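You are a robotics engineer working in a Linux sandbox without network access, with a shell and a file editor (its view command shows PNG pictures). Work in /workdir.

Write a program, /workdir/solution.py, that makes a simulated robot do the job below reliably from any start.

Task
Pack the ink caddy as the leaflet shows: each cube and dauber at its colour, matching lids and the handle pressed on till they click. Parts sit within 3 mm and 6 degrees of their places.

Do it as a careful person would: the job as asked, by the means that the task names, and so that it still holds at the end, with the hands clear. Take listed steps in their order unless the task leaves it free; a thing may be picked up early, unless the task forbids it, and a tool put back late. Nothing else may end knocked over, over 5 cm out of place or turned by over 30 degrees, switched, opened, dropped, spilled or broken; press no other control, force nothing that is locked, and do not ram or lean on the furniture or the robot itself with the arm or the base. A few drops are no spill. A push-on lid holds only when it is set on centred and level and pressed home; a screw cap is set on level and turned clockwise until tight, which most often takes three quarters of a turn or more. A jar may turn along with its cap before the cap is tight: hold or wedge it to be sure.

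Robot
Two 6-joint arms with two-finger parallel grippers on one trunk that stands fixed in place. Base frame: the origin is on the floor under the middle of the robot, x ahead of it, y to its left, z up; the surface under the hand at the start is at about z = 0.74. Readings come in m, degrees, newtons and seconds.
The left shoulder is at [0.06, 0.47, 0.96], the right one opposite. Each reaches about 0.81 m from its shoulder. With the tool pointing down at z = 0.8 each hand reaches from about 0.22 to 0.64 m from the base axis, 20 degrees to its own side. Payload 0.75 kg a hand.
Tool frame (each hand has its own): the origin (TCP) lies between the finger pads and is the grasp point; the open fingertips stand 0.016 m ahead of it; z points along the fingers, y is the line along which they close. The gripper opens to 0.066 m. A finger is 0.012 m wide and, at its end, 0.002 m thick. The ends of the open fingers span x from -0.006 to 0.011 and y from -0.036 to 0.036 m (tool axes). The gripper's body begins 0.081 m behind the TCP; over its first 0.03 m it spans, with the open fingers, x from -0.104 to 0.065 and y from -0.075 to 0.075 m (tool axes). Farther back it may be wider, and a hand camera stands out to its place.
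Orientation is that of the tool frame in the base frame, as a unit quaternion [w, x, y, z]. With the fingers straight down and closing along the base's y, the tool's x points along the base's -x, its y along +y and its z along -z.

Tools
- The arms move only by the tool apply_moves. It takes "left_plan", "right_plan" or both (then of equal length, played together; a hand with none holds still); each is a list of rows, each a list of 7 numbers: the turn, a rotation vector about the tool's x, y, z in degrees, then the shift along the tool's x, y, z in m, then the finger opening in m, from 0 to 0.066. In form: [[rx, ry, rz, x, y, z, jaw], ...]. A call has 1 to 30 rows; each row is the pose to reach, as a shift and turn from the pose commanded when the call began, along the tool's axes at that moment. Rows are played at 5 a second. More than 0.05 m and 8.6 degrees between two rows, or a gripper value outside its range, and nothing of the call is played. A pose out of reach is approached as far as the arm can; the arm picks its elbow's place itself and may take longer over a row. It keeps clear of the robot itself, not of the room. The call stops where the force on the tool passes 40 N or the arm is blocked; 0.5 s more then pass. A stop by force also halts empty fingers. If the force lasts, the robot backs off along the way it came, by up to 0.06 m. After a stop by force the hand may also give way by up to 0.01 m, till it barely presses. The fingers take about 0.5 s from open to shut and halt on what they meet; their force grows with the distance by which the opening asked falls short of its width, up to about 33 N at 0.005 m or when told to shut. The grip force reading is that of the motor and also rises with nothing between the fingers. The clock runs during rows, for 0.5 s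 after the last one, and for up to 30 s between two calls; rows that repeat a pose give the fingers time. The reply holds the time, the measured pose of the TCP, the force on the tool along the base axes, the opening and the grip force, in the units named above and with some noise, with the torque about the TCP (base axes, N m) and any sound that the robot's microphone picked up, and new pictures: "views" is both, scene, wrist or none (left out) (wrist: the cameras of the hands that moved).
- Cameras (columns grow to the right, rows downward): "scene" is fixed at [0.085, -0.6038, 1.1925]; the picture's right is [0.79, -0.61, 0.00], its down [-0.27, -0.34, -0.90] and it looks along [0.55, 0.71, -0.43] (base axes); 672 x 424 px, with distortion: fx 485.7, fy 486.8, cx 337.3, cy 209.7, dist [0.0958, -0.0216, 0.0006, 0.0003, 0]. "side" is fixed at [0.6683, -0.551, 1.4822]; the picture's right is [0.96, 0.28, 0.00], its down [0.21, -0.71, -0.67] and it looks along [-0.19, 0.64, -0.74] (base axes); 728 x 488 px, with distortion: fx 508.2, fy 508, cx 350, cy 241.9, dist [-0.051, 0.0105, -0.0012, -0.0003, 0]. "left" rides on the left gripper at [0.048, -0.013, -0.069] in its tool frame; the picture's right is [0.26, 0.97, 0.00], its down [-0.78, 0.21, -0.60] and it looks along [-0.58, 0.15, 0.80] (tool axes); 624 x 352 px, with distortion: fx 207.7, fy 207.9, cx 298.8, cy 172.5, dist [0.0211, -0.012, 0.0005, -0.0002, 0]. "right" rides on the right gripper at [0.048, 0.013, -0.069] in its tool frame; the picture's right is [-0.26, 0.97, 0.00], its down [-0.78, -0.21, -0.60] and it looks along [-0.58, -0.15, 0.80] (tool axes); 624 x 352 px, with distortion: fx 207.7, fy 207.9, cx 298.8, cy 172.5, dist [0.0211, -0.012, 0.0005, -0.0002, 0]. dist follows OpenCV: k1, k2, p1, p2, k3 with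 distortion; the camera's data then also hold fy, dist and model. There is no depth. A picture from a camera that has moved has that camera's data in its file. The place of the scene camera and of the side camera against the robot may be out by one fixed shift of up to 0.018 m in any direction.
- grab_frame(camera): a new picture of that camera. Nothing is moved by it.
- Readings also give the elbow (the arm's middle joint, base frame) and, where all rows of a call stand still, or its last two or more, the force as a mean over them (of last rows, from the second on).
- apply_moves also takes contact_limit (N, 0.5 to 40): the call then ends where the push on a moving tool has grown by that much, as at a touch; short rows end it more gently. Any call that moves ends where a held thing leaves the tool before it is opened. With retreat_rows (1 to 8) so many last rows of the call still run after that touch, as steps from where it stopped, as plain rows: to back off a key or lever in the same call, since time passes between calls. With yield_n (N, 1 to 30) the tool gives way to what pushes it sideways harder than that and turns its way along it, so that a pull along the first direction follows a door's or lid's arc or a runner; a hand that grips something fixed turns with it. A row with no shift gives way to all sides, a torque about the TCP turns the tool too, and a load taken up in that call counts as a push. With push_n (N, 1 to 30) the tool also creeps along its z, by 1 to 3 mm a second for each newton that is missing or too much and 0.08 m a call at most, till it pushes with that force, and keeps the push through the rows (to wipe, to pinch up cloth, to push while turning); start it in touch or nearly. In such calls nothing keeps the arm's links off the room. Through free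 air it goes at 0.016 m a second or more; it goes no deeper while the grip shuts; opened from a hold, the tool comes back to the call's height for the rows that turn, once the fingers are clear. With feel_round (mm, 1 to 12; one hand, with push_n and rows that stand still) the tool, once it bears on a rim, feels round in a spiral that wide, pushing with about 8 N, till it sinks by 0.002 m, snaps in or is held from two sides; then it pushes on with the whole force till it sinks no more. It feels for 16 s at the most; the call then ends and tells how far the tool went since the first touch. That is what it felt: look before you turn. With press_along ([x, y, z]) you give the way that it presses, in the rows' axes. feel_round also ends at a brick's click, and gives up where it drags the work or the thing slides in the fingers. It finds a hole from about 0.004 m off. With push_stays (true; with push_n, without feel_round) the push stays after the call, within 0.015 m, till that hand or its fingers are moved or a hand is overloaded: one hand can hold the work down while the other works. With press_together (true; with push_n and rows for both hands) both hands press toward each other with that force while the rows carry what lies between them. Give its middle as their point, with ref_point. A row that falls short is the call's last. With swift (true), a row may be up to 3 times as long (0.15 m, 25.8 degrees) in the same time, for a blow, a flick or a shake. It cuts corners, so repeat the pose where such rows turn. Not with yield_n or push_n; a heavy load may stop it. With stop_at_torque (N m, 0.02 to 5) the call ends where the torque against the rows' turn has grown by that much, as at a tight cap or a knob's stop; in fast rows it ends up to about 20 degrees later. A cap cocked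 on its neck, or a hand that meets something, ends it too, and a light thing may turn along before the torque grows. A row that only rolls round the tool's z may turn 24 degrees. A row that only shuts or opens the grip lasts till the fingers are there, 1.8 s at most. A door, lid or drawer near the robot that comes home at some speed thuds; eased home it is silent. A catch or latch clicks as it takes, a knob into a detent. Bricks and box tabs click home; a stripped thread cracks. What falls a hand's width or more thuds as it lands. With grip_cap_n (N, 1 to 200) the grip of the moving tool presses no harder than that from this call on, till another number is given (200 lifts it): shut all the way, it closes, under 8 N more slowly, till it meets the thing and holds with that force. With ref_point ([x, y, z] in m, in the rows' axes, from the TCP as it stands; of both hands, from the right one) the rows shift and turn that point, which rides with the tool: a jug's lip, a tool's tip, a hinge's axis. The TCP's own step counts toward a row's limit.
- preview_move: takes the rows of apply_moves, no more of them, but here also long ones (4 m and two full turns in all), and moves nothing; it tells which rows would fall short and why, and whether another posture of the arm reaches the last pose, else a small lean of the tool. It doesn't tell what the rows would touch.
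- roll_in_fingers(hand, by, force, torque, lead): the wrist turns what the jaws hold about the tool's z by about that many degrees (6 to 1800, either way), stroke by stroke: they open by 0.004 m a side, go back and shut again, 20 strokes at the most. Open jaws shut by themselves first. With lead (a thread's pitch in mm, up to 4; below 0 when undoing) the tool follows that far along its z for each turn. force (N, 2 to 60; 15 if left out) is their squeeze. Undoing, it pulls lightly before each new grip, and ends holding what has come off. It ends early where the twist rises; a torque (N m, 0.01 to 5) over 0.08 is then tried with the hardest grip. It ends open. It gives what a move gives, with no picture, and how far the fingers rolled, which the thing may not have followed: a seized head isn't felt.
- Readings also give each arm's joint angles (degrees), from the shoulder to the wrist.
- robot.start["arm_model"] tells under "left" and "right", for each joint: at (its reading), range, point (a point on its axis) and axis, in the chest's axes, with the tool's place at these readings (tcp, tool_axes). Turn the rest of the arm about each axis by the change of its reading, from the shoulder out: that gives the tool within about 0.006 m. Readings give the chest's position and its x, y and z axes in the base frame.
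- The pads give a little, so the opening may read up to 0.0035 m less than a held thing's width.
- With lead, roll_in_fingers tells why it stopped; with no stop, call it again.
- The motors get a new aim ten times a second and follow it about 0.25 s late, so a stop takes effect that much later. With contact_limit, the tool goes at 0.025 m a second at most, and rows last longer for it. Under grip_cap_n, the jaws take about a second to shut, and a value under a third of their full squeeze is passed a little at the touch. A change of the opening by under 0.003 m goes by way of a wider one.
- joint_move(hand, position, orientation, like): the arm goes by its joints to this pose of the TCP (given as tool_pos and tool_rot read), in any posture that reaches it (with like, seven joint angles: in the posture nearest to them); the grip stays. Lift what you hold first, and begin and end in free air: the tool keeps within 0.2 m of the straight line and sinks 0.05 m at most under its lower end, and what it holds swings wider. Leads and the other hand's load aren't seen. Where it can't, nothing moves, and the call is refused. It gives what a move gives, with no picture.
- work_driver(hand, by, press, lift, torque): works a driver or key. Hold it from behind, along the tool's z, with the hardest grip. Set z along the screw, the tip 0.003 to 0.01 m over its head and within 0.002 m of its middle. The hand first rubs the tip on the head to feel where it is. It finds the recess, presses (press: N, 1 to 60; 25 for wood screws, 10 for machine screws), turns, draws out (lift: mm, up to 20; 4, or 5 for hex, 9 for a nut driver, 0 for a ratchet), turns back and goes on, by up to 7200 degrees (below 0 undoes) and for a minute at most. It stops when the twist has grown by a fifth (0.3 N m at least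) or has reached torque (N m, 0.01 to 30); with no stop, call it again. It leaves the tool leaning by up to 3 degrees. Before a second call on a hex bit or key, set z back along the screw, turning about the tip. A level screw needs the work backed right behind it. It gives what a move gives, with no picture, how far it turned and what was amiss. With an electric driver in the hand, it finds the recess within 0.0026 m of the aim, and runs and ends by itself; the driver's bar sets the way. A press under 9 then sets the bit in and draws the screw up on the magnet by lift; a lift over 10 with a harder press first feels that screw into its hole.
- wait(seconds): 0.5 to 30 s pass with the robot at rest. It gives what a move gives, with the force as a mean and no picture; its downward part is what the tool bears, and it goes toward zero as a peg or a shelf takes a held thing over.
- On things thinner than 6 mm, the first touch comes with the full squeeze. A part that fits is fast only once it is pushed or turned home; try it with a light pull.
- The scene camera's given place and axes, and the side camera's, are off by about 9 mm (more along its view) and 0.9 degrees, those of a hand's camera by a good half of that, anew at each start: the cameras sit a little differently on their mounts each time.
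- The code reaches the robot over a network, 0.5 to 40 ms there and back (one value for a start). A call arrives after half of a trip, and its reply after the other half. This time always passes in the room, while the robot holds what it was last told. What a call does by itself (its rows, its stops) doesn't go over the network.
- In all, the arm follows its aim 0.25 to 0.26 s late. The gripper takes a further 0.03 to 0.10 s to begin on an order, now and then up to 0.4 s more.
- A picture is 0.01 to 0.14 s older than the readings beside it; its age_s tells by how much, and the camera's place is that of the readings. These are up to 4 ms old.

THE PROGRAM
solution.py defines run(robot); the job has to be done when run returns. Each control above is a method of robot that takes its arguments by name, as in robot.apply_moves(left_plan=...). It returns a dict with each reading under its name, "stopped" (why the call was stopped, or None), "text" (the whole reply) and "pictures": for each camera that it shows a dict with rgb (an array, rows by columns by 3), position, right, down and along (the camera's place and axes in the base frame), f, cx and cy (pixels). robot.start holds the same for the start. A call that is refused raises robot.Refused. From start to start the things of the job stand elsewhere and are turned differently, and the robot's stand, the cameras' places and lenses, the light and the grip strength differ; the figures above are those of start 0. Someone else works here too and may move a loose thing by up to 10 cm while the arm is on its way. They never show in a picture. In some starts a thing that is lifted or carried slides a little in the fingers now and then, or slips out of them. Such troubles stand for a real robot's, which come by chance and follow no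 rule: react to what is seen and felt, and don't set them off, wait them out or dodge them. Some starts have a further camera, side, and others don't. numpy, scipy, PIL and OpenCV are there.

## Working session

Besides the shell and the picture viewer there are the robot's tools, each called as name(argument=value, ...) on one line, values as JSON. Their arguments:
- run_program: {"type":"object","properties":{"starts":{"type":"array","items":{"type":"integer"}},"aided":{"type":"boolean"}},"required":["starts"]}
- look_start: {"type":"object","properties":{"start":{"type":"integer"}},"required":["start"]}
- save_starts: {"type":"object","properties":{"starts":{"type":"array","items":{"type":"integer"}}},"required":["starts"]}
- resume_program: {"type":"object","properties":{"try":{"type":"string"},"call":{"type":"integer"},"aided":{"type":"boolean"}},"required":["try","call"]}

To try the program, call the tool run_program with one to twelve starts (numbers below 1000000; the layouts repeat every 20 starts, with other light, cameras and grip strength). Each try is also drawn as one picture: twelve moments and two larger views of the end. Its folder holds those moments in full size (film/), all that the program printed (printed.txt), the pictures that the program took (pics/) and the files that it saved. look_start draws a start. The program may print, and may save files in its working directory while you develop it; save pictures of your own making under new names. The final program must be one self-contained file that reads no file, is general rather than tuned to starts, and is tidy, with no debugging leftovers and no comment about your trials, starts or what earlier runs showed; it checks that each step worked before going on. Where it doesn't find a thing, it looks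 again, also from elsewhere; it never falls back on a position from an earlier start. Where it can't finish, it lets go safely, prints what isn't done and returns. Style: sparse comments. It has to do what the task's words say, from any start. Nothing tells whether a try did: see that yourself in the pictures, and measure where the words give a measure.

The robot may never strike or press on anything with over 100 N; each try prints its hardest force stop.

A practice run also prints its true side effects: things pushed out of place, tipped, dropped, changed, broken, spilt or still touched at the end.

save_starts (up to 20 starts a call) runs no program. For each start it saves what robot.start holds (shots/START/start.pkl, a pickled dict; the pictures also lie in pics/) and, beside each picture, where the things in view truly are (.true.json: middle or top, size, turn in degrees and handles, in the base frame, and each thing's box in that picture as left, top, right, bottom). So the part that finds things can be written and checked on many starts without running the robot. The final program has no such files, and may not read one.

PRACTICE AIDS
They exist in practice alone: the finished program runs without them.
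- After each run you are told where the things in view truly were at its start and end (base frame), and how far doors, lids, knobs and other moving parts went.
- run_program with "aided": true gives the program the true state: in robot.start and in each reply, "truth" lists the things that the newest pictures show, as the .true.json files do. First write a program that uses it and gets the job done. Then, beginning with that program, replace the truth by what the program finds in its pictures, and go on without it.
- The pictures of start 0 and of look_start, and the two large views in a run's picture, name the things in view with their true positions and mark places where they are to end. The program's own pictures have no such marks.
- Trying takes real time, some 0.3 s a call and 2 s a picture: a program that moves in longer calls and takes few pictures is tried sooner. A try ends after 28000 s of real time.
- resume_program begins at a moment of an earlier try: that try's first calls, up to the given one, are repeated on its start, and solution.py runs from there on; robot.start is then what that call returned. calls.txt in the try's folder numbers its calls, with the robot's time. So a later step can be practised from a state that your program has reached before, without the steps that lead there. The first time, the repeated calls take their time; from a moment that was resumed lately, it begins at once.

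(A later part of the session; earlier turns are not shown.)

```bash
cd /workdir; cat src/h_scene.py; cat src/f_parts.py
```

```text
# ---------------------------------------------------------------- what is where

JITTER = np.r_[np.zeros((1, 6)), np.random.default_rng(0).normal(size=(120, 6))]
HALO = unit(np.array([way for way in itertools.product((-1, -0.4, 0.4, 1), repeat=3) if max(map(abs, way)) == 1]))
HALO /= abs(HALO).max(1, keepdims=True)
WORKTOP, STAND = Box(shift(0.5, 0, TABLE - 0.05), (0.6, 0.9, 0.05)), Box(shift(0, 0, 0.8), (0.168, 0.7, 0.035))
WAYS = rz(rad(range(0, 360, 45)))[:, :2, 0]
FOUND, SURE = 0.3, 0.45


def top_of(boxes, points, grow=0.0):
    """Height of the highest of these upright boxes at each point, or of the table."""
    height = np.full(points.shape[:-1], TABLE)
    for box in boxes:
        inside = abs((points - box.pose[:3, 3]) @ box.pose[:3, :2]) < box.half[:2] + grow
        height = np.maximum(height, (inside[..., 0] & inside[..., 1]) * (box.pose[2, 3] + box.half[2]))
    return height


def better(*finds):
    return max(finds, key=lambda find: find[1])


class Scene:
    """Where everything was last seen."""

    def __init__(self):
        self.mats, self.handle = both_mats(), Handle()
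        self.cubes, self.lids, self.daubers = ([kind(colour) for colour in HUES] for kind in (Cube, Lid, Dauber))
        self.steps = [self.cubes, self.lids, self.daubers, [self.handle]]
        self.parts = sum(self.steps, [])
        self.caddy = self.leaflet = None

    def floors(self):
        return [mat.felt.placed(mat.pose) for mat in self.mats.values() if mat.pose is not None]

    def holders(self):
        holders = [box.placed(mat.pose) for mat in self.mats.values() if mat.pose is not None for box in mat.holders]
        return holders + [box.placed(self.caddy) for box in CADDY_BOXES if self.caddy is not None]

    def things(self, but=None):
        return [box for part in self.parts if not part.lost and part is not but for box in part.solids(part.pose)]

    def obstacles(self, but=None):
        leaflet = [] if self.leaflet is None else [LEAFLET.placed(self.leaflet)]
        return [STAND, *leaflet, *self.holders(), *self.things(but)]

    def assign(self, slots):
        self.handle.place = shift(z=DECK)
        for cube, lid, dauber in zip(self.cubes, self.lids, self.daubers):
            slot = slots[cube.colour]
            cube.place, lid.place = shift(*pocket(slot)), shift(*pocket(slot, POCKET_FLOOR + 14.4 * MM))
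            dauber.place = shift(*hole(slot, DECK))

    def put_caddy(self, pose):
        self.caddy = flat(*pose[:2, 3], yaw_of(pose))
        for part in self.parts:
            if part.packed:
                part.pose = self.caddy @ part.place

    def note_packed(self, part):
        part.pose, part.lost, part.packed = self.caddy @ part.place, False, True

    def follow_caddy(self, view, screens=()):
        """The caddy's pose as this view has it."""
        screens = [*self.screens(None, self.caddy), *screens]
        for step in [(0, 0), *(5 * MM * WAYS), *(11 * MM * WAYS)]:
            fit = fit_pose([view], caddy_edges, self.caddy @ shift(*step), spread(1.5, 4), (8, 6, 4, 3, 2, 2), screens)
            if fit.share > 0.62 and fit.count > 22:
                self.put_caddy(fit.pose)
                return fit.pose
        raise CaddyLost("the caddy is not where it was")

    def likeness(self, part, poses, views):
        """How well the colours in the views agree with the part at each pose, from 0 to 1, and how much of it is in view."""
        halo = apply(part.painted.pose, HALO * (part.painted.half + 3.5 * MM))
        groups = [(spots[:, :3], spots[:, 3:], shade or part.shade) for shade, spots in part.skin.items()]
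        score, shown = 1, []
        for spots, normals, shade in groups + [(halo, None, part.shade)]:
            points = apply(poses, spots)
            bare = 1 if normals is None else points[..., 2] > top_of(self.holders(), points, -2 * MM) - MM
            agreed = weights = seen = np.zeros(len(poses))
            for view in views:
                pixels = view.project(points)
                free = sample(view.free, pixels) > 0.99
                if not free.any():
                    continue
                eye = (view.pose[:3, 3] - poses[:, None, :3, 3]) @ poses[:, :3, :3]
                value = sample(view.shade(shade), pixels)
                if normals is None:
                    value, facing = 1 - value, ~part.tinged.hides(2 * spots - eye, eye, 2.5 * MM)
                else:
                    facing = np.maximum((unit(eye - spots) * normals) @ np.ones(3) - 0.15, 0)
                weight, nearness = facing * bare * free, (0.15 / norm(eye[:, 0], axis=1)) ** 2
                seen = np.maximum(seen, weight.sum(1) / (facing.sum(1) + 1e-6))
                agreed, weights = agreed + nearness * (weight * value).sum(1), weights + nearness * weight.sum(1)
            score = score * ((agreed + 0.1) / (weights + 0.2)) ** (2 if normals is None else 1 if shade == part.shade else 0.5)
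            shown.append(seen)
        return score, shown[0]

    def resting(self, part, turns, view, pixel):
        """Poses with these turns in which the part rests on something and its paint shows at the pixel."""
        centre, levels = part.painted.pose[:3, 3], TABLE + np.array([[0], [MAT], [DECK], [SPINE]])
        hull = apply(frame(turns), part.hull - centre)
        lowest = hull[np.arange(len(turns)), hull[..., 2].argmin(1)]
        middles = view.on_plane(pixel, levels - lowest[:, 2])
        caddy = [box.placed(self.caddy) for box in CADDY_BOXES]
        floor, top = top_of(self.floors(), middles + lowest, -6 * MM), top_of(self.floors() + caddy, middles + lowest, 6 * MM)
        poses = frame(turns, middles - turns @ centre)[(floor < levels + 2 * MM) & (top > levels - 2 * MM)]
        return poses

    def unrest(self, part, poses):
        """How far the part would be from resting at each pose: sunk into something, or unsupported on one side."""
        points = apply(poses, part.crust)
        aside = (points - apply(poses, [part.height / 2 * Z]))[..., :2] @ WAYS.T > -MM
        upright = poses[:, 2, 2, None] > 0.99
        clear = np.min([box.distance(points) for box in [WORKTOP, *self.floors()]], 0)
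        for box in self.holders():
            clear = np.minimum(clear, np.where(upright, abs(box.distance(points)), box.distance(points)))
        for box in self.things(part):
            if box.distance(poses[:, :3, 3]).min() < 0.05:
                clear = np.minimum(clear, box.distance(points))
        least = clear.min(1)
        return np.where(aside, clear[..., None], 1).min(1).max(1) - least + np.maximum(abs(least) - 2.5 * MM, 0)

    def possible(self, part, poses):
        """No part is inside another or behind the leaflet, only an upright one can be inside a holder, and most lie the right way up."""
        core, page = apply(poses, np.outer([0.15, 0.5, 0.85], part.height * Z)), LEAFLET.placed(self.leaflet)
        free = (poses[:, 2, 2] > 0.9) | (np.min([box.distance(core) for box in self.holders()], (0, 2)) > MM)
        free &= ~page.hides(core[:, 1] - 6 * MM * X, np.array([0, self.leaflet[1, 3], TABLE + 0.05]))
        for box in self.things(part):
            free &= box.distance(core[:, 1]) > -MM
        usual = np.where(poses[:, 2, 2] > (-0.5 if part.round else 0.5), 1, 0.5)
        return free * usual * (0.5 + 0.5 / (1 + (self.unrest(part, poses) / (3 * MM)) ** 4))

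    def merit(self, part, poses, views):
        likeness, shown = self.likeness(part, poses, views)
        return likeness * np.minimum(shown / 0.8, 1) * self.possible(part, poses)

    def screens(self, part, pose):
        """The boxes that may hide some of a thing."""
        boxes = self.things(part) + (self.holders() if part else [])
        return [box for box in boxes if box.distance(pose[:3, 3]) < (0.08 if part else 0.15)]

    def refit(self, part, guess, views):
        """Fits a guessed pose to the colours and then to the edges; a level part stays level. Gives the pose and how good it is."""
        pose, level, centre = guess, not 0.04 < abs(guess[2, 2]) < 0.999, part.painted.pose[:3, 3]
        for scale in (1, 0.4):
            steps = JITTER * scale * spread([0, 0, 6], [3.5, 3.5, 0]) * part.looseness
            turns = rz(steps[:, 2]) @ pose[:3, :3]
            poses = frame(turns, apply(pose, centre) + steps[:, 3:] - turns @ centre)
            pose = poses[(self.likeness(part, poses, views)[0] - 0.01 * norm(JITTER, axis=1)).argmax()]
        sigma = spread([0.5, 0.5, 8], [3, 3, 1.5]) if level else spread(15, [3, 3, 2.5])
        fits = [part.fit(views, start, shift(*apply(start, centre)), sigma, self.screens(part, start)) for start in (guess, pose)]
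        merits = self.merit(part, np.array([fit.pose for fit in fits]), views)
        return better(*[(part.like(fit.pose, guess), min(2 * merit, np.sqrt(merit), 1.5 * (1 - fit.hidden) ** 2) * fit.share * (1 if level else 0.9))
                        for fit, merit in zip(fits, merits)])

    def seats(self, part):
        """Poses in which a holder would keep the part."""
        rack = [self.mats["left"].pose @ shift(*spot[:2], MAT) for spot in RACK_HOLES] if part.round else []
        return [self.caddy @ part.place, *rack]

    def shown(self, part, pose, view):
        return self.likeness(part, pose[None], [view])[1][0] > 0.5

    def find(self, part, views, around=(0, 0, 0), within=np.inf):
        """Searches the views for the part, or only so near to a spot. Gives the best pose and how good it is."""
        patches, twins = [], [box for twin in self.parts if twin is not part and twin.colour == part.colour and not twin.lost
                              for box in twin.solids(twin.pose)]
        for view, shade in itertools.product(views, {part.colour or part.shade, part.shade}):
            for pixel, area in view.patches(shade):
                spot, eye = view.on_plane(pixel, TABLE + 0.02), view.pose[:3, 3]
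                size = np.sqrt(area) * norm(spot - eye) / view.focal[0] / part.width
                printed = LEAFLET.placed(self.leaflet).hides(view.on_plane(pixel, TABLE + 0.06), eye)
                taken = any(box.hides(view.on_plane(pixel, TABLE), eye) for box in twins)
                if 0.3 < size < 3 and norm(spot - eye) < 0.45 and norm((spot - around)[:2]) < within and not (printed or taken):
                    patches.append((view, pixel))
        best = (None, 0)
        for turns in part.attitudes:
            guesses = [seat for seat in self.seats(part) if turns is part.attitudes[0] and norm((seat[:3, 3] - around)[:2]) < within]
            for view, pixel in patches:
                poses = self.resting(part, turns, view, pixel)
                if len(poses):
                    guesses += list(poses[np.argsort(-self.merit(part, poses, [view]))[:3]])
            scores = self.merit(part, np.array(guesses), views) if guesses else []
            for score, guess in sorted(zip(scores, guesses), key=lambda pair: -pair[0])[:3]:
                if score > max(0.4 * best[1], 0.03):
                    close = sorted(views, key=lambda view: norm((view.pose - guess)[:3, 3]) - self.shown(part, guess, view))
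                    best = better(best, self.refit(part, guess, close[:3]))
        return best

    def trace(self, part, guess, views, within):
        """The part's pose, at or within a distance of a guess, and how good it is."""
        pose, score = self.refit(part, guess, views)
        if score < 0.8:
            other, rival = self.find(part, views, guess[:3, 3], within)
            if rival > 1.1 * score:
                return part.like(other, guess), rival
        return pose, score

    def update(self, view, focus):
        """Follows a part and the loose parts around it."""
        spot = focus.middle
        pose, score = self.trace(focus, focus.pose, [view], 0.14)
        focus.pose, focus.lost = (pose, False) if score > FOUND else (focus.pose, True)
        for part in self.parts:
            if not (part is focus or part.packed or part.lost) and norm(part.middle - spot) < 0.18:
                near = norm(part.middle - spot) < 0.09 and self.shown(part, part.pose, view)
                pose, score = self.trace(part, part.pose, [view], 0.05) if near else self.find(part, [view], spot, 0.08)
                if score > SURE:
                    part.pose = pose

    def seated(self, part, view, caddy):
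        """Whether the view, which has the caddy at this pose, shows the part in its place."""
        goal = caddy @ part.place
        fit = part.fit([view], goal, goal, spread(4, 2.5), self.screens(part, goal))
        distance, angle = apart(goal, part.like(fit.pose, goal))
        return fit.share > 0.4 and self.likeness(part, fit.pose[None], [view])[0][0] > 0.2 and distance < 2.5 * MM and angle < 5


# ---------------------------------------------------------------- the parts

def chroma(rgb):
    rgb = np.asarray(rgb, float)
    return rgb - rgb.mean(-1, keepdims=True)


PALETTE = {"red": (190, 45, 55), "orange": (220, 120, 45), "yellow": (220, 190, 45),
           "green": (70, 145, 65), "blue": (55, 120, 200), "purple": (120, 65, 170)}
TINT = {colour: unit(chroma(rgb)) for colour, rgb in PALETTE.items()}
WOOD, WALNUT = unit(chroma((200, 160, 115))), unit((-0.2, -0.7, -0.7))
FACES = np.array([X, Y, -X, -Y])


def stack_edges(eye, levels, contrast, corner=0.0):
    """Outline of a convex stack of squares, each given by its half width and height in millimetres."""
    half, z = np.array(levels).T * MM
    sides = [(FACES @ eye - half[i]) * (z[i + 1] - z[i]) + (eye[2] - z[i]) * (half[i] - half[i + 1]) > 0
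             for i in range(len(z) - 1)]
    front = np.array([np.full(4, eye[2] < z[0]), *sides, np.full(4, eye[2] > z[-1])])
    rows = []
    for k, i in itertools.product(range(4), range(len(z))):
        out, along = FACES[k], FACES[(k + 1) % 4]
        if front[i, k] != front[i + 1, k]:
            middle, end = out * half[i] + z[i] * Z, along * (half[i] - corner)
            rows.append(line_edge(middle - end, middle + end, unit(z.mean() * Z - middle), contrast, 7))
        if i and front[i, k] != front[i, (k + 1) % 4]:
            a, b = [(out + along) * (half[j] - corner) + z[j] * Z for j in (i - 1, i)]
            aside = unit(np.cross(Z, eye - a))
            aside *= np.sign(aside @ a)
            rows.append(line_edge(a + aside * corner, b + aside * corner, -aside, contrast, int(1 + (b - a)[2] / 0.0045)))
    return np.vstack(rows)


def box_edges(eye, box, contrast, counts):
    """Outline of an upright box, with so many samples on its edges along x, y and z."""
    centre, half, axes = box.pose[:3, 3], box.half, np.eye(3)
    rows = [np.zeros((0, 12))]
    for k, s, t in itertools.product(range(3), (1, -1), (1, -1)):
        i, j = (k + 1) % 3, (k + 2) % 3
        if counts[k] and (s * (eye - centre)[i] > half[i]) != (t * (eye - centre)[j] > half[j]):
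            out, end = s * half[i] * axes[i] + t * half[j] * axes[j], half[k] * axes[k]
            rows.append(line_edge(centre + out - end, centre + out + end, -unit(out), contrast, counts[k]))
    return np.vstack(rows)


def rod_edges(eye, radius, heights, contrast):
    toward, swing = np.arctan2(eye[1], eye[0]), np.arccos(min(radius / np.hypot(*eye[:2]), 1))
    outs = [np.array([np.cos(a), np.sin(a), 0]) for a in (toward - swing, toward + swing)]
    return np.vstack([edge_rows(out * radius + np.outer(heights, Z), Z, -out, contrast) for out in outs])


def arc_edges(eye, radius, height, inward, contrast, angles=(-50, -25, 0, 25, 50)):
    a = np.arctan2(eye[1], eye[0]) + rad(angles)
    out = np.c_[np.cos(a), np.sin(a), 0 * a]
    return edge_rows(out * radius + height * Z, np.cross(Z, out), inward, contrast)


def dome_edges(eye, radius, bottom, top, contrast):
    size = np.array([radius, radius, top - bottom])
    sight = (eye - bottom * Z) / size
    way, distance = unit(sight), norm(sight)
    across, a = unit(np.cross(way, Z)), rad(np.arange(0, 181, 18))[:, None]
    ball = way / distance + np.sqrt(max(1 - distance ** -2, 0)) * (np.cos(a) * across + np.sin(a) * np.cross(across, way))
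    points, normals = ball * size + bottom * Z, unit(ball / size)
    return edge_rows(points, unit(np.cross(normals, eye - points)), -normals, contrast)


def face_spots(half, height, ticks):
    """Points and normals on the four sides of a square prism, given in millimetres."""
    return np.array([[*(out * half + np.cross(Z, out) * tick + height * Z) * MM, *out] for out in FACES for tick in ticks])


def plate_spots(height, up, ticks):
    return np.array([[x * MM, y * MM, height * MM, 0, 0, up] for x in ticks for y in ticks])


def ring_spots(radius, height, rise=0):
    out = -circle_edge(np.zeros(3), 1, DARK, 8)[:, 6:9]
    return np.c_[(out * radius + height * Z) * MM, out * np.cos(rad(rise)) + Z * np.sin(rad(rise))]


def attitudes(tilts, headings, spins):
    return np.array([rz(rad(h)) @ ry(rad(t)) @ rz(rad(s)) for t in tilts for h in headings for s in spins])


SPINS, COMPASS, PITCHES = range(0, 90, 15), range(0, 360, 15), np.arange(-180, 180, 7.5)


class Part:
    """A thing to pack. Its frame has z up from the middle of its foot.

    pinch: where the fingertips go (x, z in millimetres) for a tool pitched so far from the part's axis
    depth: how far it sinks into its place
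    aside: how far beside its place it hovers, to show against the deck
    skin: spots on its surface, by their colour
    """

    sides, round, clicks, pitches, aside, looseness = 4, False, False, (-10, 38), 0, 1

    def __init__(self, colour=None):
        self.colour, self.shade, self.tint = colour, colour, TINT.get(colour)
        self.pose = self.place = None
        self.lost, self.packed, self.moves = True, False, 0
        self.spins = frame(rz(np.arange(self.sides) * 2 * np.pi / self.sides))
        x, z = (np.interp(abs(PITCHES), list(self.pinch), values) * MM for values in zip(*self.pinch.values()))
        self.crust = np.vstack([box.crust(6 * MM) for box in self.boxes])
        self.grasps = pointing(np.c_[x * np.sign(PITCHES), 0 * x, z], 0, PITCHES) @ shift(*-TIP)

    def __str__(self):
        return " ".join(filter(None, (self.colour, type(self).__name__.lower())))

    @property
    def middle(self):
        return apply(self.pose, self.height / 2 * Z)

    def bright_edges(self, eye):
        """The edges that no shadow can imitate."""
        return self.edges(eye)

    def fit(self, views, pose, pivot, sigma, screens=()):
        """Fits the part's pose, which may shift and turn about the pivot's axes by some sigma."""
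        inside = inv(pivot) @ pose

        def placed(model):
            return lambda eye: edges_at(inside, model(apply(inv(inside), eye)))
        rough = fit_pose(views, placed(self.bright_edges), pivot, 2 * sigma, (6, 4, 3, 2), screens)
        fine = fit_pose(views, placed(self.edges), rough.pose, sigma, (2, 2), screens, pivot)
        return Fit(fine.pose @ inside, np.sqrt(rough.share * fine.share), fine.count, hidden=fine.hidden)

    def fit_held(self, view, tool, hold):
        """How the part sits between the fingertips, about which it may have turned."""
        best = Fit(hold)
        for angle in rad([0, 12, -12, 26, -26]):
            start = shift(*TIP) @ frame(ry(angle)) @ shift(*-TIP) @ hold
            fit = self.fit([view], tool @ start, tool @ shift(*TIP), spread([1.5, 6, 1.5], [2.5, 0.7, 2.5]))
            if fit.share > best.share + 0.06:
                best = Fit(inv(tool) @ fit.pose, fit.share)
        return best

    def solids(self, pose):
        return [box.placed(pose) for box in self.boxes]

    def like(self, pose, other):
        """Of the poses that look the same as this one, the nearest to the other."""
        R = pose[:3, :3].T @ other[:3, :3]
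        spin = np.arctan2(R[1, 0] - R[0, 1], R[0, 0] + R[1, 1])
        return pose @ frame(rz(spin if self.round else spin - wrap(spin, 2 * np.pi / self.sides)))

    def rests(self, spot):
        """Poses in which the part can be put down at a spot, upright or on its side."""
        turns = np.r_[attitudes([0], [0], range(0, 360 // self.sides, 30)), attitudes([90], range(0, 360, 30), [0])]
        middles = spot - np.outer(apply(frame(turns), self.hull - self.height / 2 * Z)[..., 2].min(1), Z)
        return frame(turns, middles - turns[..., 2] * self.height / 2)


class Cube(Part):
    width, height, depth, aside = 33 * MM, 20 * MM, 6 * MM, 12 * MM
    pinch = {0: (0, 7.8), 45: (0, 11), 135: (0, 11), 180: (0, 5)}
    boxes = [block(16.5, 16.5, 0, 13.2), block(14, 14, 13.2, 19.7)]
    hull = np.vstack([box.corners for box in boxes])
    painted = tinged = boxes[1]
    skin = {None: np.r_[plate_spots(19.7, 1, (-9, 0, 9)), face_spots(14, 15.5, (-7, 7))],
            "black": np.r_[face_spots(16.5, 9.5, (-11, 0, 11)), plate_spots(0, -1, (-10, 0, 10))]}
    attitudes = [attitudes([0], [0], SPINS), attitudes([20], range(0, 360, 30), SPINS), attitudes([90], COMPASS, [0])]

    def bright_edges(self, eye):
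        pad = stack_edges(eye, [(14.05, 13.2), (14.05, 16.4), (12.1, 19.7)], self.tint)
        return pad[~block(16, 16, 0, 12.5).hides(pad[:, :3], eye)]

    def edges(self, eye):
        body = stack_edges(eye, [(16.4, 0), (16.5, 13.2)], DARK)
        return np.vstack([body[~block(14, 14, 13.2, 17).hides(body[:, :3], eye, 1.5 * MM)], self.bright_edges(eye)])

    def way_in(self, corner):
        """One corner dips into the pocket and slides to its walls; then the cube is levelled."""
        def tipped(along, up, tilt):
            pivot = corner * self.width / 2
            return frame(turn(np.cross(Z, corner) * rad(tilt)), pivot + (corner * along + Z * up) * MM) @ shift(*-pivot)
        return [(tipped(-2, 10, 5), 0 * Z), (tipped(-2, 3, 5), -5 * Z), (tipped(1.5, 3, 5), 0.5 * corner - 5 * Z),
                (tipped(1, 0, 0), 0.5 * corner - 6 * Z), (shift(), -8 * Z)]


class Lid(Part):
    width, height, depth, aside, clicks = 33.3 * MM, 10.6 * MM, 5.3 * MM, 12 * MM, True
    pinch = {0: (0, 2.4), 45: (0, 5.8), 135: (0, 5.8), 180: (0, 8.2)}
    boxes = [block(16.4, 16.4, 0, 10.6)]
    hull = boxes[0].corners
    painted = tinged = boxes[0]
    skin = {None: np.r_[plate_spots(10.6, 1, (-12.5, 12.5)), ring_spots(13.5, 10.6, 90), face_spots(16.4, 5, (-10, 0, 10)),
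                        plate_spots(0, -1, (-10, 0, 10))],
            "white": ring_spots(7.5, 10.6, 90)}
    attitudes = [attitudes([0], [0], SPINS), attitudes([18], range(0, 360, 30), SPINS), attitudes([180], [0], SPINS)]

    def __init__(self, colour):
        super().__init__(colour)
        self.shade = "pale " + colour

    def edges(self, eye):
        outline = stack_edges(eye, [(16.4, 0), (16.4, 10.6)], self.tint, 2.3 * MM)
        if eye[2] < self.height + 0.15 * norm(eye):
            return outline
        return np.vstack([outline, circle_edge(self.height * Z, 10 * MM, unit(-self.tint - 0.7 * DARK))])

    def way_in(self, corner):
        return [(shift(z=8 * MM), 0 * Z), (shift(z=-MM), -3 * Z), (shift(z=-MM), -15 * Z)]


class Dauber(Part):
    width, height, depth, sides, round = 16 * MM, 48 * MM, 12 * MM, 24, True
    pinch = {0: (0, 30), 30: (0.5, 30), 45: (1.5, 30), 90: (5, 26), 135: (1.5, 20), 180: (0, 18)}
    boxes = [block(7.3, 7.3, 0, 47)]
    hull = np.r_[ring_spots(7.8, 0), ring_spots(7.8, 42), ring_spots(3, 48)][:, :3]
    painted, tinged = block(7, 7, 29, 47), boxes[0]
    skin = {None: np.r_[plate_spots(48, 1, [0]), ring_spots(4.5, 46, 55), ring_spots(7.6, 41, 10), ring_spots(7.8, 32.5)],
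            "wood": np.vstack([ring_spots(7.8, height) for height in (3, 10, 17, 24)])}
    attitudes = [attitudes([0], [0], [0]), attitudes([90], COMPASS, [0]), attitudes([66], COMPASS, [0])]

    def edges(self, eye):
        endwise = abs(unit(eye - self.height / 2 * Z)[2])
        paint, wood = unit(self.tint - 0.6 * WOOD), unit(WOOD + 0.5 * endwise * DARK)
        body = np.linspace(3, 26, 1 + int(8 * np.sqrt(1 - endwise ** 2))) * MM
        return np.vstack([rod_edges(eye, 7.7 * MM, body, wood), rod_edges(eye, 7.8 * MM, [32 * MM], self.tint),
                          dome_edges(eye, 7.7 * MM, 41 * MM, 48 * MM, self.tint), arc_edges(eye, 7.8 * MM, 29 * MM, Z, paint),
                          arc_edges(eye, 7.5 * MM * np.sign(eye[2]), 0.5 * MM, Z, wood)])

    def way_in(self, corner):
        return [(shift(z=16 * MM), 0 * Z), (shift(z=7 * MM), 0 * Z), (shift(), -3 * Z)]


class Handle(Part):
    width, height, depth, sides, clicks, pitches = 16 * MM, 91 * MM, 12 * MM, 2, True, (-16, 23)
    pinch = {0: (0, 77), 30: (0, 79)}
    boxes = [block(91.5, 7.5, 72, 90.5), block(4.7, 6.8, 0, 72, 87), block(4.7, 6.8, 0, 72, -87)]
    hull = np.vstack([box.corners for box in boxes])
    painted = tinged = boxes[0]
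    looseness = np.array([0.2, 0.2, 0.2, 1, 1, 1])
    skin = {None: np.array([[x * MM, y * 7.5 * MM, (90.5 if y == 0 else 81) * MM, 0, y, y == 0]
                            for x in range(-84, 85, 14) for y in (-1, 0, 1)])}
    attitudes = []

    def __init__(self):
        super().__init__()
        self.shade = "walnut"

    def edges(self, eye):
        rows = []
        for box, counts in zip(self.boxes, [(30, 3, 3), (0, 0, 14), (0, 0, 14)]):
            edges = box_edges(eye, box, WALNUT, counts)
            for other in self.boxes:
                if other is not box:
                    edges = edges[~other.hides(edges[:, :3], eye, 1.5 * MM)]
            rows.append(edges)
        return np.vstack(rows)

    def way_in(self, corner):
        return [(shift(z=16 * MM), 0 * Z), (shift(z=10 * MM), -4 * Z), (shift(z=6 * MM), -10 * Z), (shift(), -10 * Z), (shift(), -21 * Z)]
```

```bash
cd /workdir; cat rec.py; cat runs/023_start20/log.txt | cut -c1-220 | head -120
```

```text
# ---------------------------------------------------------------- development only
import pickle, time, os, traceback, sys
np.set_printoptions(precision=1, suppress=True, linewidth=200)
LOG, EVENTS, CFG = open("log.txt", "w"), open("events.pkl", "wb"), {}
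if os.path.exists("/workdir/cfg.py"):
    exec(open("/workdir/cfg.py").read(), CFG)


class Recorder:
    def __init__(self, robot):
        self.robot, self.start, self.Refused, self.calls, self.t, self.truth = robot, robot.start, robot.Refused, 0, 0, {}
        self.note(robot.start)

    def note(self, reply):
        self.t = reply.get("t", self.t)
        self.truth = {t["name"].replace("ink ", ""): t for t in reply.get("truth") or []} or self.truth
        if reply.get("heard") or reply.get("stopped"):
            log("   HEARD", reply.get("heard"), "STOP", reply.get("stopped"))

    def __getattr__(self, name):
        if name.startswith("__"):

        def call(**options):
            self.calls += 1
            try:
                reply = getattr(self.robot, name)(**options)
            except self.Refused as refusal:
                log("REFUSED", name, str(refusal)[:200])
                raise
            self.note(reply)
            return reply
        return call


def log(*a):
    print(f"{REC.calls:4d} {REC.t:6.1f} {time.process_time():5.0f}", *a, file=LOG, flush=True)


def show(T):
    return "None" if T is None else f"{T[:3, 3] * 1e3}{deg(turn_of(T[:3, :3]))}"


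def snapshot():
    s = JOB.scene
    return dict(cal={k: v for k, v in JOB.calibration.__dict__.items()}, caddy=s.caddy, leaflet=s.leaflet, mats={h: m.pose for h, m in s.mats.items()},
                parts=[{k: getattr(p, k) for k in ("pose", "place", "lost", "packed", "moves")} for p in s.parts],
                arms={h: {k: (str(v) if k == "load" and v else v) for k, v in a.__dict__.items() if k not in ("robot", "calibration", "reply")} for h, a in JOB.arms.items()},
                known=JOB.caddy_known, arm=JOB.arm and JOB.arm.hand)


def event(kind, **data):
    state = snapshot()
    if kind != "advance":
        state["cal"] = {k: v for k, v in state["cal"].items() if k != "sightings"}
    pickle.dump(dict(kind=kind, call=REC.calls, state=state, truth=REC.truth, **data), EVENTS)
    EVENTS.flush()


def spy(cls, name, before=None, after=None):
    inner = getattr(cls, name)

    def outer(*a, **k):
        kept = before(*a, **k) if before else None
        result = inner(*a, **k)
        if after:
            after(kept, result, *a, **k)
        return result
    setattr(cls, name, outer)


def off_truth(part, pose):
    t = REC.truth.get(str(part))
    if t is None or pose is None:
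        return ""
    return f"err {(apply(pose, part.height / 2 * Z) - t['centre']) * 1e3} tilt {tilt_of(pose):.0f}/{t['tilt']}"


def after_look(_, view, arm):
    view.call = REC.calls
    event("look", hand=arm.hand, q=view.q, opening=view.opening, by=sys._getframe(2).f_code.co_name)


def after_fit(_, fit, views, model, pose, *a, **k):
    by = sys._getframe(2).f_code.co_name
    if by in ("sight_caddy",) or by == "follow_caddy" and (fit.share < 0.75 or fit.count < 35 or apart(pose, fit.pose)[0] > 0.003):
        log("    fit", by, f"{fit.share:.2f} {fit.count:.0f}", show(inv(pose) @ fit.pose))


def after_part_fit(_, fit, part, views, pose, *a):
    if sys._getframe(2).f_code.co_name == "seated" and (sys._getframe(4).f_code.co_name != "inspect" or fit.share < .4 or apart(pose, fit.pose)[0] > .002):
        log("    seatfit", part, f"{fit.share:.2f}", show(inv(pose) @ fit.pose))


def after_held(_, fit, part, view, tool, hold):
    log("    held", f"{fit.share:.2f}", show(inv(shift(*TIP)) @ fit.pose @ inv(hold) @ shift(*TIP)))


def after_refit(_, result, scene, part, guess, views):
    if sys._getframe(2).f_code.co_name == "pick":
        log("    close", f"{result[1]:.2f}", show(inv(guess) @ result[0]), off_truth(part, result[0]))


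def after_update(old, _, scene, view, focus):
    log("    update", "LOST" if focus.lost else "", show(inv(old[str(focus)]) @ focus.pose), off_truth(focus, focus.pose),
        [f"{p} moved {norm(apply(old[str(p)], p.height / 2 * Z) - p.middle) * 1e3:.0f}" for p in scene.parts
         if p.pose is not None and norm(apply(old[str(p)], p.height / 2 * Z) - p.middle) > 0.006])


def after_work(_, __, arm, stages, *a):
    if sys._getframe(2).f_code.co_name == "insert":
        goal = sys._getframe(2).f_locals["goal"]
        log("    work", show(inv(goal) @ arm.pose @ arm.hold), arm.reply[arm.hand + "_contact_force"])
    else:
        log("    work miss", (arm.pose - stages[-1][0])[:3, 3] * 1e3, arm.reply[arm.hand + "_contact_force"])


def before_transfer(job, part, move):
    lean = lambda T: deg(np.arctan2(-T[2, 0], -T[2, 2]))
    g = part.grasps[move.pitch]
    log("  move", part, move.hand, "pitch", PITCHES[move.pitch], f"open {move.opening * 1e3:.0f} from", part.middle * 1e3, f"tilt {tilt_of(part.pose):.0f} lean {lean(move.source @ g):.0f}",
        "PACK" if move.packs else f"to {move.target[:3, 3] * 1e3} tilt {tilt_of(move.target):.0f}", f"lean {lean(move.target @ g):.0f}")


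def before_advance(job, part):
    log("advance", part, part.moves, "caddy", job.scene.caddy[:2, 3] * 1e3)
    event("advance", part=str(part))


def after_survey(_, __, job):
    for p in job.scene.parts:
        log("  ", p, "LOST" if p.lost else f"{p.middle * 1e3} {tilt_of(p.pose):.0f}")


def after_solve(_, __, cal):
    res = np.array([twist_of(inv(cal.tool(h, q) @ cal.mounts[h] @ seen) @ cal.pose_of(m)) * [57, 57, 57, 1e3, 1e3, 1e3] for h, q, seen, w, m in cal.sightings])
    log("  solve", len(res), "rms", np.sqrt((res ** 2).mean(0)), "max", abs(res).max(0))


spy(Arm, "look", after=after_look)
spy(Arm, "work", after=after_work)
spy(Arm, "settle", after=lambda _, __, arm, T: log("    settled", (arm.pose - T)[:3, 3] * 1e3))
spy(Arm, "grip", after=lambda _, __, arm, opening: opening or log("    gripped", arm.opening))
spy(Scene, "refit", after=after_refit)
spy(Scene, "update", lambda scene, view, focus: {str(p): p.pose for p in scene.parts}, after_update)
spy(Job, "transfer", before_transfer)
spy(Job, "advance", before_advance)
spy(Job, "survey", after=after_survey)
spy(Job, "search", after=lambda _, __, job, part: log("  found", part, part.middle * 1e3, off_truth(part, part.pose)))
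spy(Scene, "note_packed", after=lambda _, __, scene, part: log("    packed", part, off_truth(part, part.pose)))
spy(Scene, "seated")
spy(Part, "fit", after=after_part_fit)
spy(Part, "fit_held", after=after_held)
spy(Job, "press", lambda job, part: log("  press", part))
spy(Job, "inspect", lambda job: log("inspect"), lambda _, __, job: log("  doubts", [str(p) for p in job.scene.parts if p.lost]))
plain_print = print


def print(*a, **k):
    plain_print(*a, **k)
    if "file" not in k:
        log("  SETBACK", *a)


spy(Job, "locate_caddy", after=lambda _, __, job, guess: log("  caddy", show(job.scene.caddy), REC.truth.get("weighted caddy")))
spy(Calibration, "solve", after=after_solve)
spy(Calibration, "add_fingers", lambda cal, hand, fit: log("  fingers", hand, round(fit.share, 2)))
plain_fit, plain_run, plain_init = fit_pose, run, Job.__init__


def fit_pose(*a, **k):
    fit = plain_fit(*a, **k)
    after_fit(None, fit, *a, **k)
    return fit


def job_init(job, robot):
    global JOB
    plain_init(job, robot)
    JOB = job
    if CFG.get("resume"):
        folder, call = CFG["resume"]
        with open(f"/workdir/runs/{folder}/events.pkl", "rb") as f:
            while True:
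                e = pickle.load(f)
                if e["kind"] == "advance" and e["call"] == call:
                    break
        s, scene = e["state"], job.scene
        job.calibration.__dict__.update(s["cal"])
        scene.caddy, scene.leaflet, job.caddy_known, job.arm = s["caddy"], s["leaflet"], s["known"], job.arms[s["arm"]]
        job.marks = itertools.count(100)
        for h in SIDE:
            scene.mats[h].pose = s["mats"][h]
            job.arms[h].jaw = s["arms"][h]["jaw"]
        for p, d in zip(scene.parts, s["parts"]):
            p.__dict__.update(d)
            p.moves = 0
        job.survey = lambda: None
        REC.calls = call + 2
    if "setup" in CFG:
        CFG["setup"](job, globals())


Job.__init__ = job_init


def run(robot):
    global REC
    REC = Recorder.__new__(Recorder)
    REC.__init__(robot)
    try:
        plain_run(REC)
    except Exception:
        log(traceback.format_exc())
        print(traceback.format_exc()[-900:])
    log("end")
   4    4.2     1   fingers left 0.95
   6    8.8     2   fingers right 0.93
  10   18.8     3     fit sight_caddy 0.36 101 [ 2.5 -0.4 -2.9][-3.2 -4.5 -0.2]
  13   31.4     4     fit sight_caddy 0.26 79 [-4.2  2.  -5.2][ 1.7 -0.5 -0.4]
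  15   36.2     5     fit sight_caddy 0.93 275 [ 6.3  2.  -3.4][3.2 0.4 1. ]
  15   36.2     6   solve 4 rms [0.1 0.  0.  0.  0.1 0.1] max [0.1 0.1 0.  0.  0.1 0.2]
  15   36.2     7   caddy [523.3  55.7 740. ][ 0.   0.  90.7] {'name': 'weighted ink caddy', 'centre': [0.518, 0.055, 0.756], 'size': [0.2, 0.164, 0.032], 'yaw': -90.0, 'tilt': 0, 'foot_top_z': [0.74, 0.772]}
  40   80.8    14   solve 19 rms [0.3 0.3 0.2 1.2 1.2 1. ] max [0.8 0.8 0.5 3.8 4.  3.7]
  40   80.8    83    red cube [412.  309.3 756.4] 15
  40   80.8    83    orange cube [524.1 382.4 760.4] 0
  40   80.8    83    yellow cube [456.7 206.6 760.4] 1
  40   80.8    83    green cube [495.6 266.1 759.8] 0
  40   80.8    83    blue cube [526.2 329.4 760.3] 0
  40   80.8    83    purple cube [408.1 456.4 757. ] 16
  40   80.8    83    red lid [ 519.8 -271.1  755.5] 0
  40   80.8    83    orange lid [ 432.8 -296.   753.5] 23
  40   80.8    83    yellow lid [582.  -82.2 753.2] 20
  40   80.8    83    green lid [ 451.6 -109.1  755.6] 0
  40   80.8    83    blue lid [ 413.1 -186.8  747.9] 0
  40   80.8    83    purple lid [ 539.6 -160.   755.9] 0
  40   80.8    83    red dauber LOST
  40   80.8    83    orange dauber [592.2 271.7 773.7] 0
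  40   80.8    83    yellow dauber [589.2 352.  773.9] 0
  40   80.8    83    green dauber [645.  206.6 755.2] 81
  40   80.8    83    blue dauber [604.7 505.2 765.2] 0
  40   80.8    83    purple dauber [642.  350.3 748.6] 90
  40   80.8    83    handle [ 602.1 -219.1  794.5] 0
  40   80.8    83 advance red cube 1 caddy [521.5  54.8]
  44  119.3    84     settled [-0.5 -0.1 -1.8]
  45  121.1    84     work miss [ 0.1  1.1 -0.4] [0.6, 0.4, 8.7]
  47  130.2    84     work miss [7.  5.7 1.9] [14.7, -6.9, -0.7]
  51  135.8    84     fit sight_caddy 0.91 259 [-1.7 -0.4 -1. ][ 0.   0.  -2.1]
  53  139.6    85     fit sight_caddy 0.93 239 [ 0.5  0.5 -0.8][-0.  -0.1 -0. ]
  56  151.9    85     fit sight_caddy 0.93 281 [-0.  -1.3  2. ][0.3 0.2 0. ]
  58  155.6    85     fit sight_caddy 0.96 266 [ 0.7 -0.7  2.2][0.4 0.  0. ]
  58  155.6    87   solve 23 rms [0.3 0.3 0.2 1.1 1.2 1.2] max [0.8 0.7 0.5 3.6 4.  4.4]
  58  155.6    88   caddy [334.1  22.8 740. ][ 0.   0.  93.3] {'name': 'weighted ink caddy', 'centre': [0.33, 0.023, 0.756], 'size': [0.2, 0.164, 0.032], 'yaw': -87.0, 'tilt': 0, 'foot_top_z': [0.74, 0.772]}
  58  155.6    88 advance red cube 2 caddy [334.1  22.8]
  58  155.6    88   move red cube left pitch 0.0 open 46 from [412.  309.3 756.4] tilt 15 lean 11 PACK lean 0
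  61  169.0    89     update  [-0.4  0.  -1. ][-1.9 -2.3 -0.5] err [2.  0.1 0.3] tilt 15/15 []
  63  171.5    89     close 0.00 [0. 0. 0.][0. 0. 0.] err [ 52.  -25.9   5.3] tilt 15/0
  63  171.5    89   SETBACK red cube, it has moved
  65  174.7    89 advance red cube 3 caddy [334.1  22.8]
  65  174.7    89   move red cube left pitch 0.0 open 46 from [412.  310.1 755.3] tilt 15 lean 13 PACK lean 0
  67  176.5    90     update  [-52.8 -23.9  10.1][-6.6 14.1 20.2] err [ 2.1 -0.5  0.2] tilt 0/0 ['red cube moved 56']
  67  176.5    90   SETBACK red cube, things are not as they were last seen
  69  180.0    90 advance red cube 4 caddy [334.1  22.8]
  69  180.0    90   move red cube left pitch 7.5 open 46 from [362.1 335.5 750.2] tilt 0 lean 8 PACK lean 7
  71  182.6    90     update  [-0.2 -0.   0. ][ 0.  -0.  -0.5] err [ 1.9 -0.4  0.2] tilt 0/0 []
  73  184.3    90     close 0.89 [0.  0.2 0.1][-0.  -0.  -0.3] err [ 2.1 -0.2  0.3] tilt 0/0
  75  187.2    90     work miss [-0.1  1.5  0.5] [2.3, -1.0, 2.4]
  76  188.4    90     gripped 0.0319
  79  195.5    91     held 0.77 [-0.   0.  -0.3][ 0.1  1.6 -0.3]
  83  199.9    91     settled [-0.2 -0.3  1.3]
  84  201.8    91     work [ 1.  -0.4  2.7][-4.5 -4.6 -0. ] [0.2, -1.2, 9.1]
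  85  205.0    91     work [-0.8  1.3 -0. ][0.1 0.3 0.2] [-5.6, 9.2, 12.8]
  89  209.1    91     seatfit red cube 0.69 [-0.  -0.1  1. ][0.4 0.4 0.6]
  89  209.1    91     packed red cube err [3.3 0.1 0. ] tilt 0/0
  89  209.1    91 advance orange cube 1 caddy [332.9  23. ]
  89  209.1    91   move orange cube left pitch 7.5 open 46 from [524.1 382.4 760.4] tilt 0 lean 7 PACK lean 7
  91  214.8    92     update  [-1.1 -0.1  0.3][ 0.  -0.   0.2] err [1.  0.5 1.8] tilt 0/0 []
  93  217.2    92     close 0.87 [-0.1  0.2 -0.2][-0.1 -0.  -0.3] err [1.1 0.7 1.6] tilt 0/0
  95  219.9    92     work miss [ 0.3 -0.   0.4] [2.7, -0.2, 3.1]
  96  221.0    92     gripped 0.0319
  99  229.4    92     held 0.77 [ 0.2 -0.1  2.6][0.1 0.9 0. ]
 100  231.0    93     settled [-0.2 -0.5  1. ]
 101  232.9    93     work [0.8 0.5 2.2][-4.6 -4.7  0.1] [0.1, -1.8, 8.5]
 102  236.1    93     work [-0.7  1.7 -0.1][0.  0.3 0.2] [-6.6, 9.5, 12.0]
 106  240.2    93     seatfit orange cube 0.73 [-0.3 -0.4  0.4][0.4 0.1 0.2]
 106  240.2    93     packed orange cube err [3.2 0.2 0. ] tilt 0/0
 106  240.2    93 advance yellow cube 1 caddy [332.4  23.7]
 106  240.2    93   move yellow cube left pitch 15.0 open 46 from [456.7 206.6 760.4] tilt 1 lean 14 PACK lean 15
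 108  243.8    94     update  [ 0.1  1.6 -1.2][ 0.  -0.   0.3] err [2.7 1.2 0.2] tilt 1/0 []
 110  246.1    94     close 0.85 [-0.3  0.1  0.3][-0.1 -0.1 -0.3] err [2.5 1.3 0.5] tilt 1/0
 112  248.9    94     work miss [ 0.2  1.  -1. ] [-0.4, 0.2, 1.6]
 113  250.1    94     gripped 0.0318
 116  257.0    94     held 0.80 [ 0.   0.2 -0.9][-0.1  1.  -0.1]
 118  259.5    94     settled [ 0.2  0.1 -0.7]
 119  261.3    94     work [ 0.1 -0.5  3. ][-4.8 -4.7  0. ] [-1.5, 3.7, 9.3]
 120  264.5    94     work [-1.1  1.   0.4][ 0.1  0.4 -0. ] [-7.2, 12.4, 13.1]
 124  268.5    94     seatfit yellow cube 0.75 [-0.3  0.   0.2][ 0.3  0.5 -0.1]
 124  268.5    94     packed yellow cube err [ 4.5 -0.2  0. ] tilt 0/0
 124  268.5    94 advance green cube 1 caddy [331.9  24.3]
 124  268.5    95   move green cube left pitch 7.5 open 46 from [496.2 268.4 758.9] tilt 0 lean 7 PACK lean 7
 126  273.6    95     update  [-0.5 -0.9  0.3][0.1 0.1 0.3] err [2.5 0.7 0.2] tilt 0/0 []
 128  275.5    95     close 0.85 [0.  0.  0.5][ 0.  -0.1  0.1] err [2.5 0.7 0.7] tilt 0/0
 130  278.3    95     work miss [-1.  -1.2 -0.6] [2.8, -1.4, 2.2]
 131  279.5    95     gripped 0.0319
 134  286.6    95     held 0.58 [ 0.   0.1 -0.3][ 0.3  1.7 -0.3]
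 138  291.1    95     settled [ 0.1 -0.5  0.4]
 139  292.9    95     work [0.4 0.4 2.8][-4.8 -4.7 -0. ] [0.2, -3.1, 5.4]
 140  296.1    96     work [-0.6  1.2 -0.1][-0.   0.3  0.1] [-4.1, 6.7, 10.0]
 144  300.6    96     seatfit green cube 0.80 [0.3 0.6 0.4][1.6 0.4 0.2]
 144  300.6    96     packed green cube err [ 3.8 -0.8  0. ] tilt 0/0
 144  300.6    96 advance blue cube 1 caddy [331.4  24.7]
 144  300.6    96   move blue cube left pitch 7.5 open 46 from [526.  331.4 759.7] tilt 0 lean 7 PACK lean 7
 146  305.9    97     update  [-0.3 -0.3  0.4][0.  0.  0.1] err [1.7 1.  1.1] tilt 0/0 []
 148  309.0    98     close 0.92 [-0.   0.   0.2][ 0.  -0.1 -0.1] err [1.6 1.  1.3] tilt 0/0
 150  311.6    98     work miss [ 1.5 -1.   1.5] [2.3, -0.6, 2.0]
 151  312.8    98     gripped 0.0318
 154  320.9    98     held 0.68 [-0.3  0.   0.6][ 0.3  2.3 -0.3]
 155  322.5    98     settled [-0.1 -0.5  1.1]
 156  324.5    98     work [0.5 0.3 2.5][-4.7 -4.7 -0. ] [0.4, -3.1, 7.4]
 157  327.7    98     work [ 0.1  0.9 -0.7][-0.3  0.1  0.3] [-3.1, 6.3, 10.5]
 161  331.7    98     seatfit blue cube 0.87 [0.5 0.6 0.5][1.7 0.6 0.2]
 161  331.7    98     packed blue cube err [ 4.6 -1.7  0. ] tilt 0/0
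 161  331.7    98 advance purple cube 1 caddy [331.5  24.7]
 161  331.7    98   move purple cube left pitch 0.0 open 46 from [408.1 456.4 757. ] tilt 16 lean 14 PACK lean 0
 163  338.6    99     update  [-2.3  1.9 -0.3][-4.  -4.7  0.1] err [0.  1.4 1.3] tilt 19/23 []
 165  340.7    99     close 0.50 [ 2.9 -0.9 -0.4][ -4.2 -10.5  -0.9] err [0.7 0.4 1.1] tilt 29/23
 167  344.2    99     work miss [ 0.4  1.3 -0.7] [-4.1, -1.5, 3.1]
 168  345.4    99     gripped 0.0317
 172  355.9   100     held 0.68 [-0.3  0.2  0.7][ 0.   5.1 -0.6]
 174  357.3   100     held 0.58 [ 0.5 -0.1  0.1][ 0.1  1.5 -0.6]
 175  358.9   100     settled [-0.3 -0.3  0.8]
 176  360.7   100     work [0.6 0.8 2.1][-4.7 -4.9  0.6] [1.1, 0.1, 4.4]
 177  363.9   100     work [-1.4  2.4 -0.8][ 0.2  0.3 -0. ] [-4.8, 11.5, 12.6]
 181  367.9   100     seatfit purple cube 0.88 [-0.2  0.3  0.3][ 1.3 -0.4 -0.3]
 181  367.9   100     packed purple cube err [ 4.2 -0.9  0. ] tilt 0/0
 181  367.9   100 inspect
```

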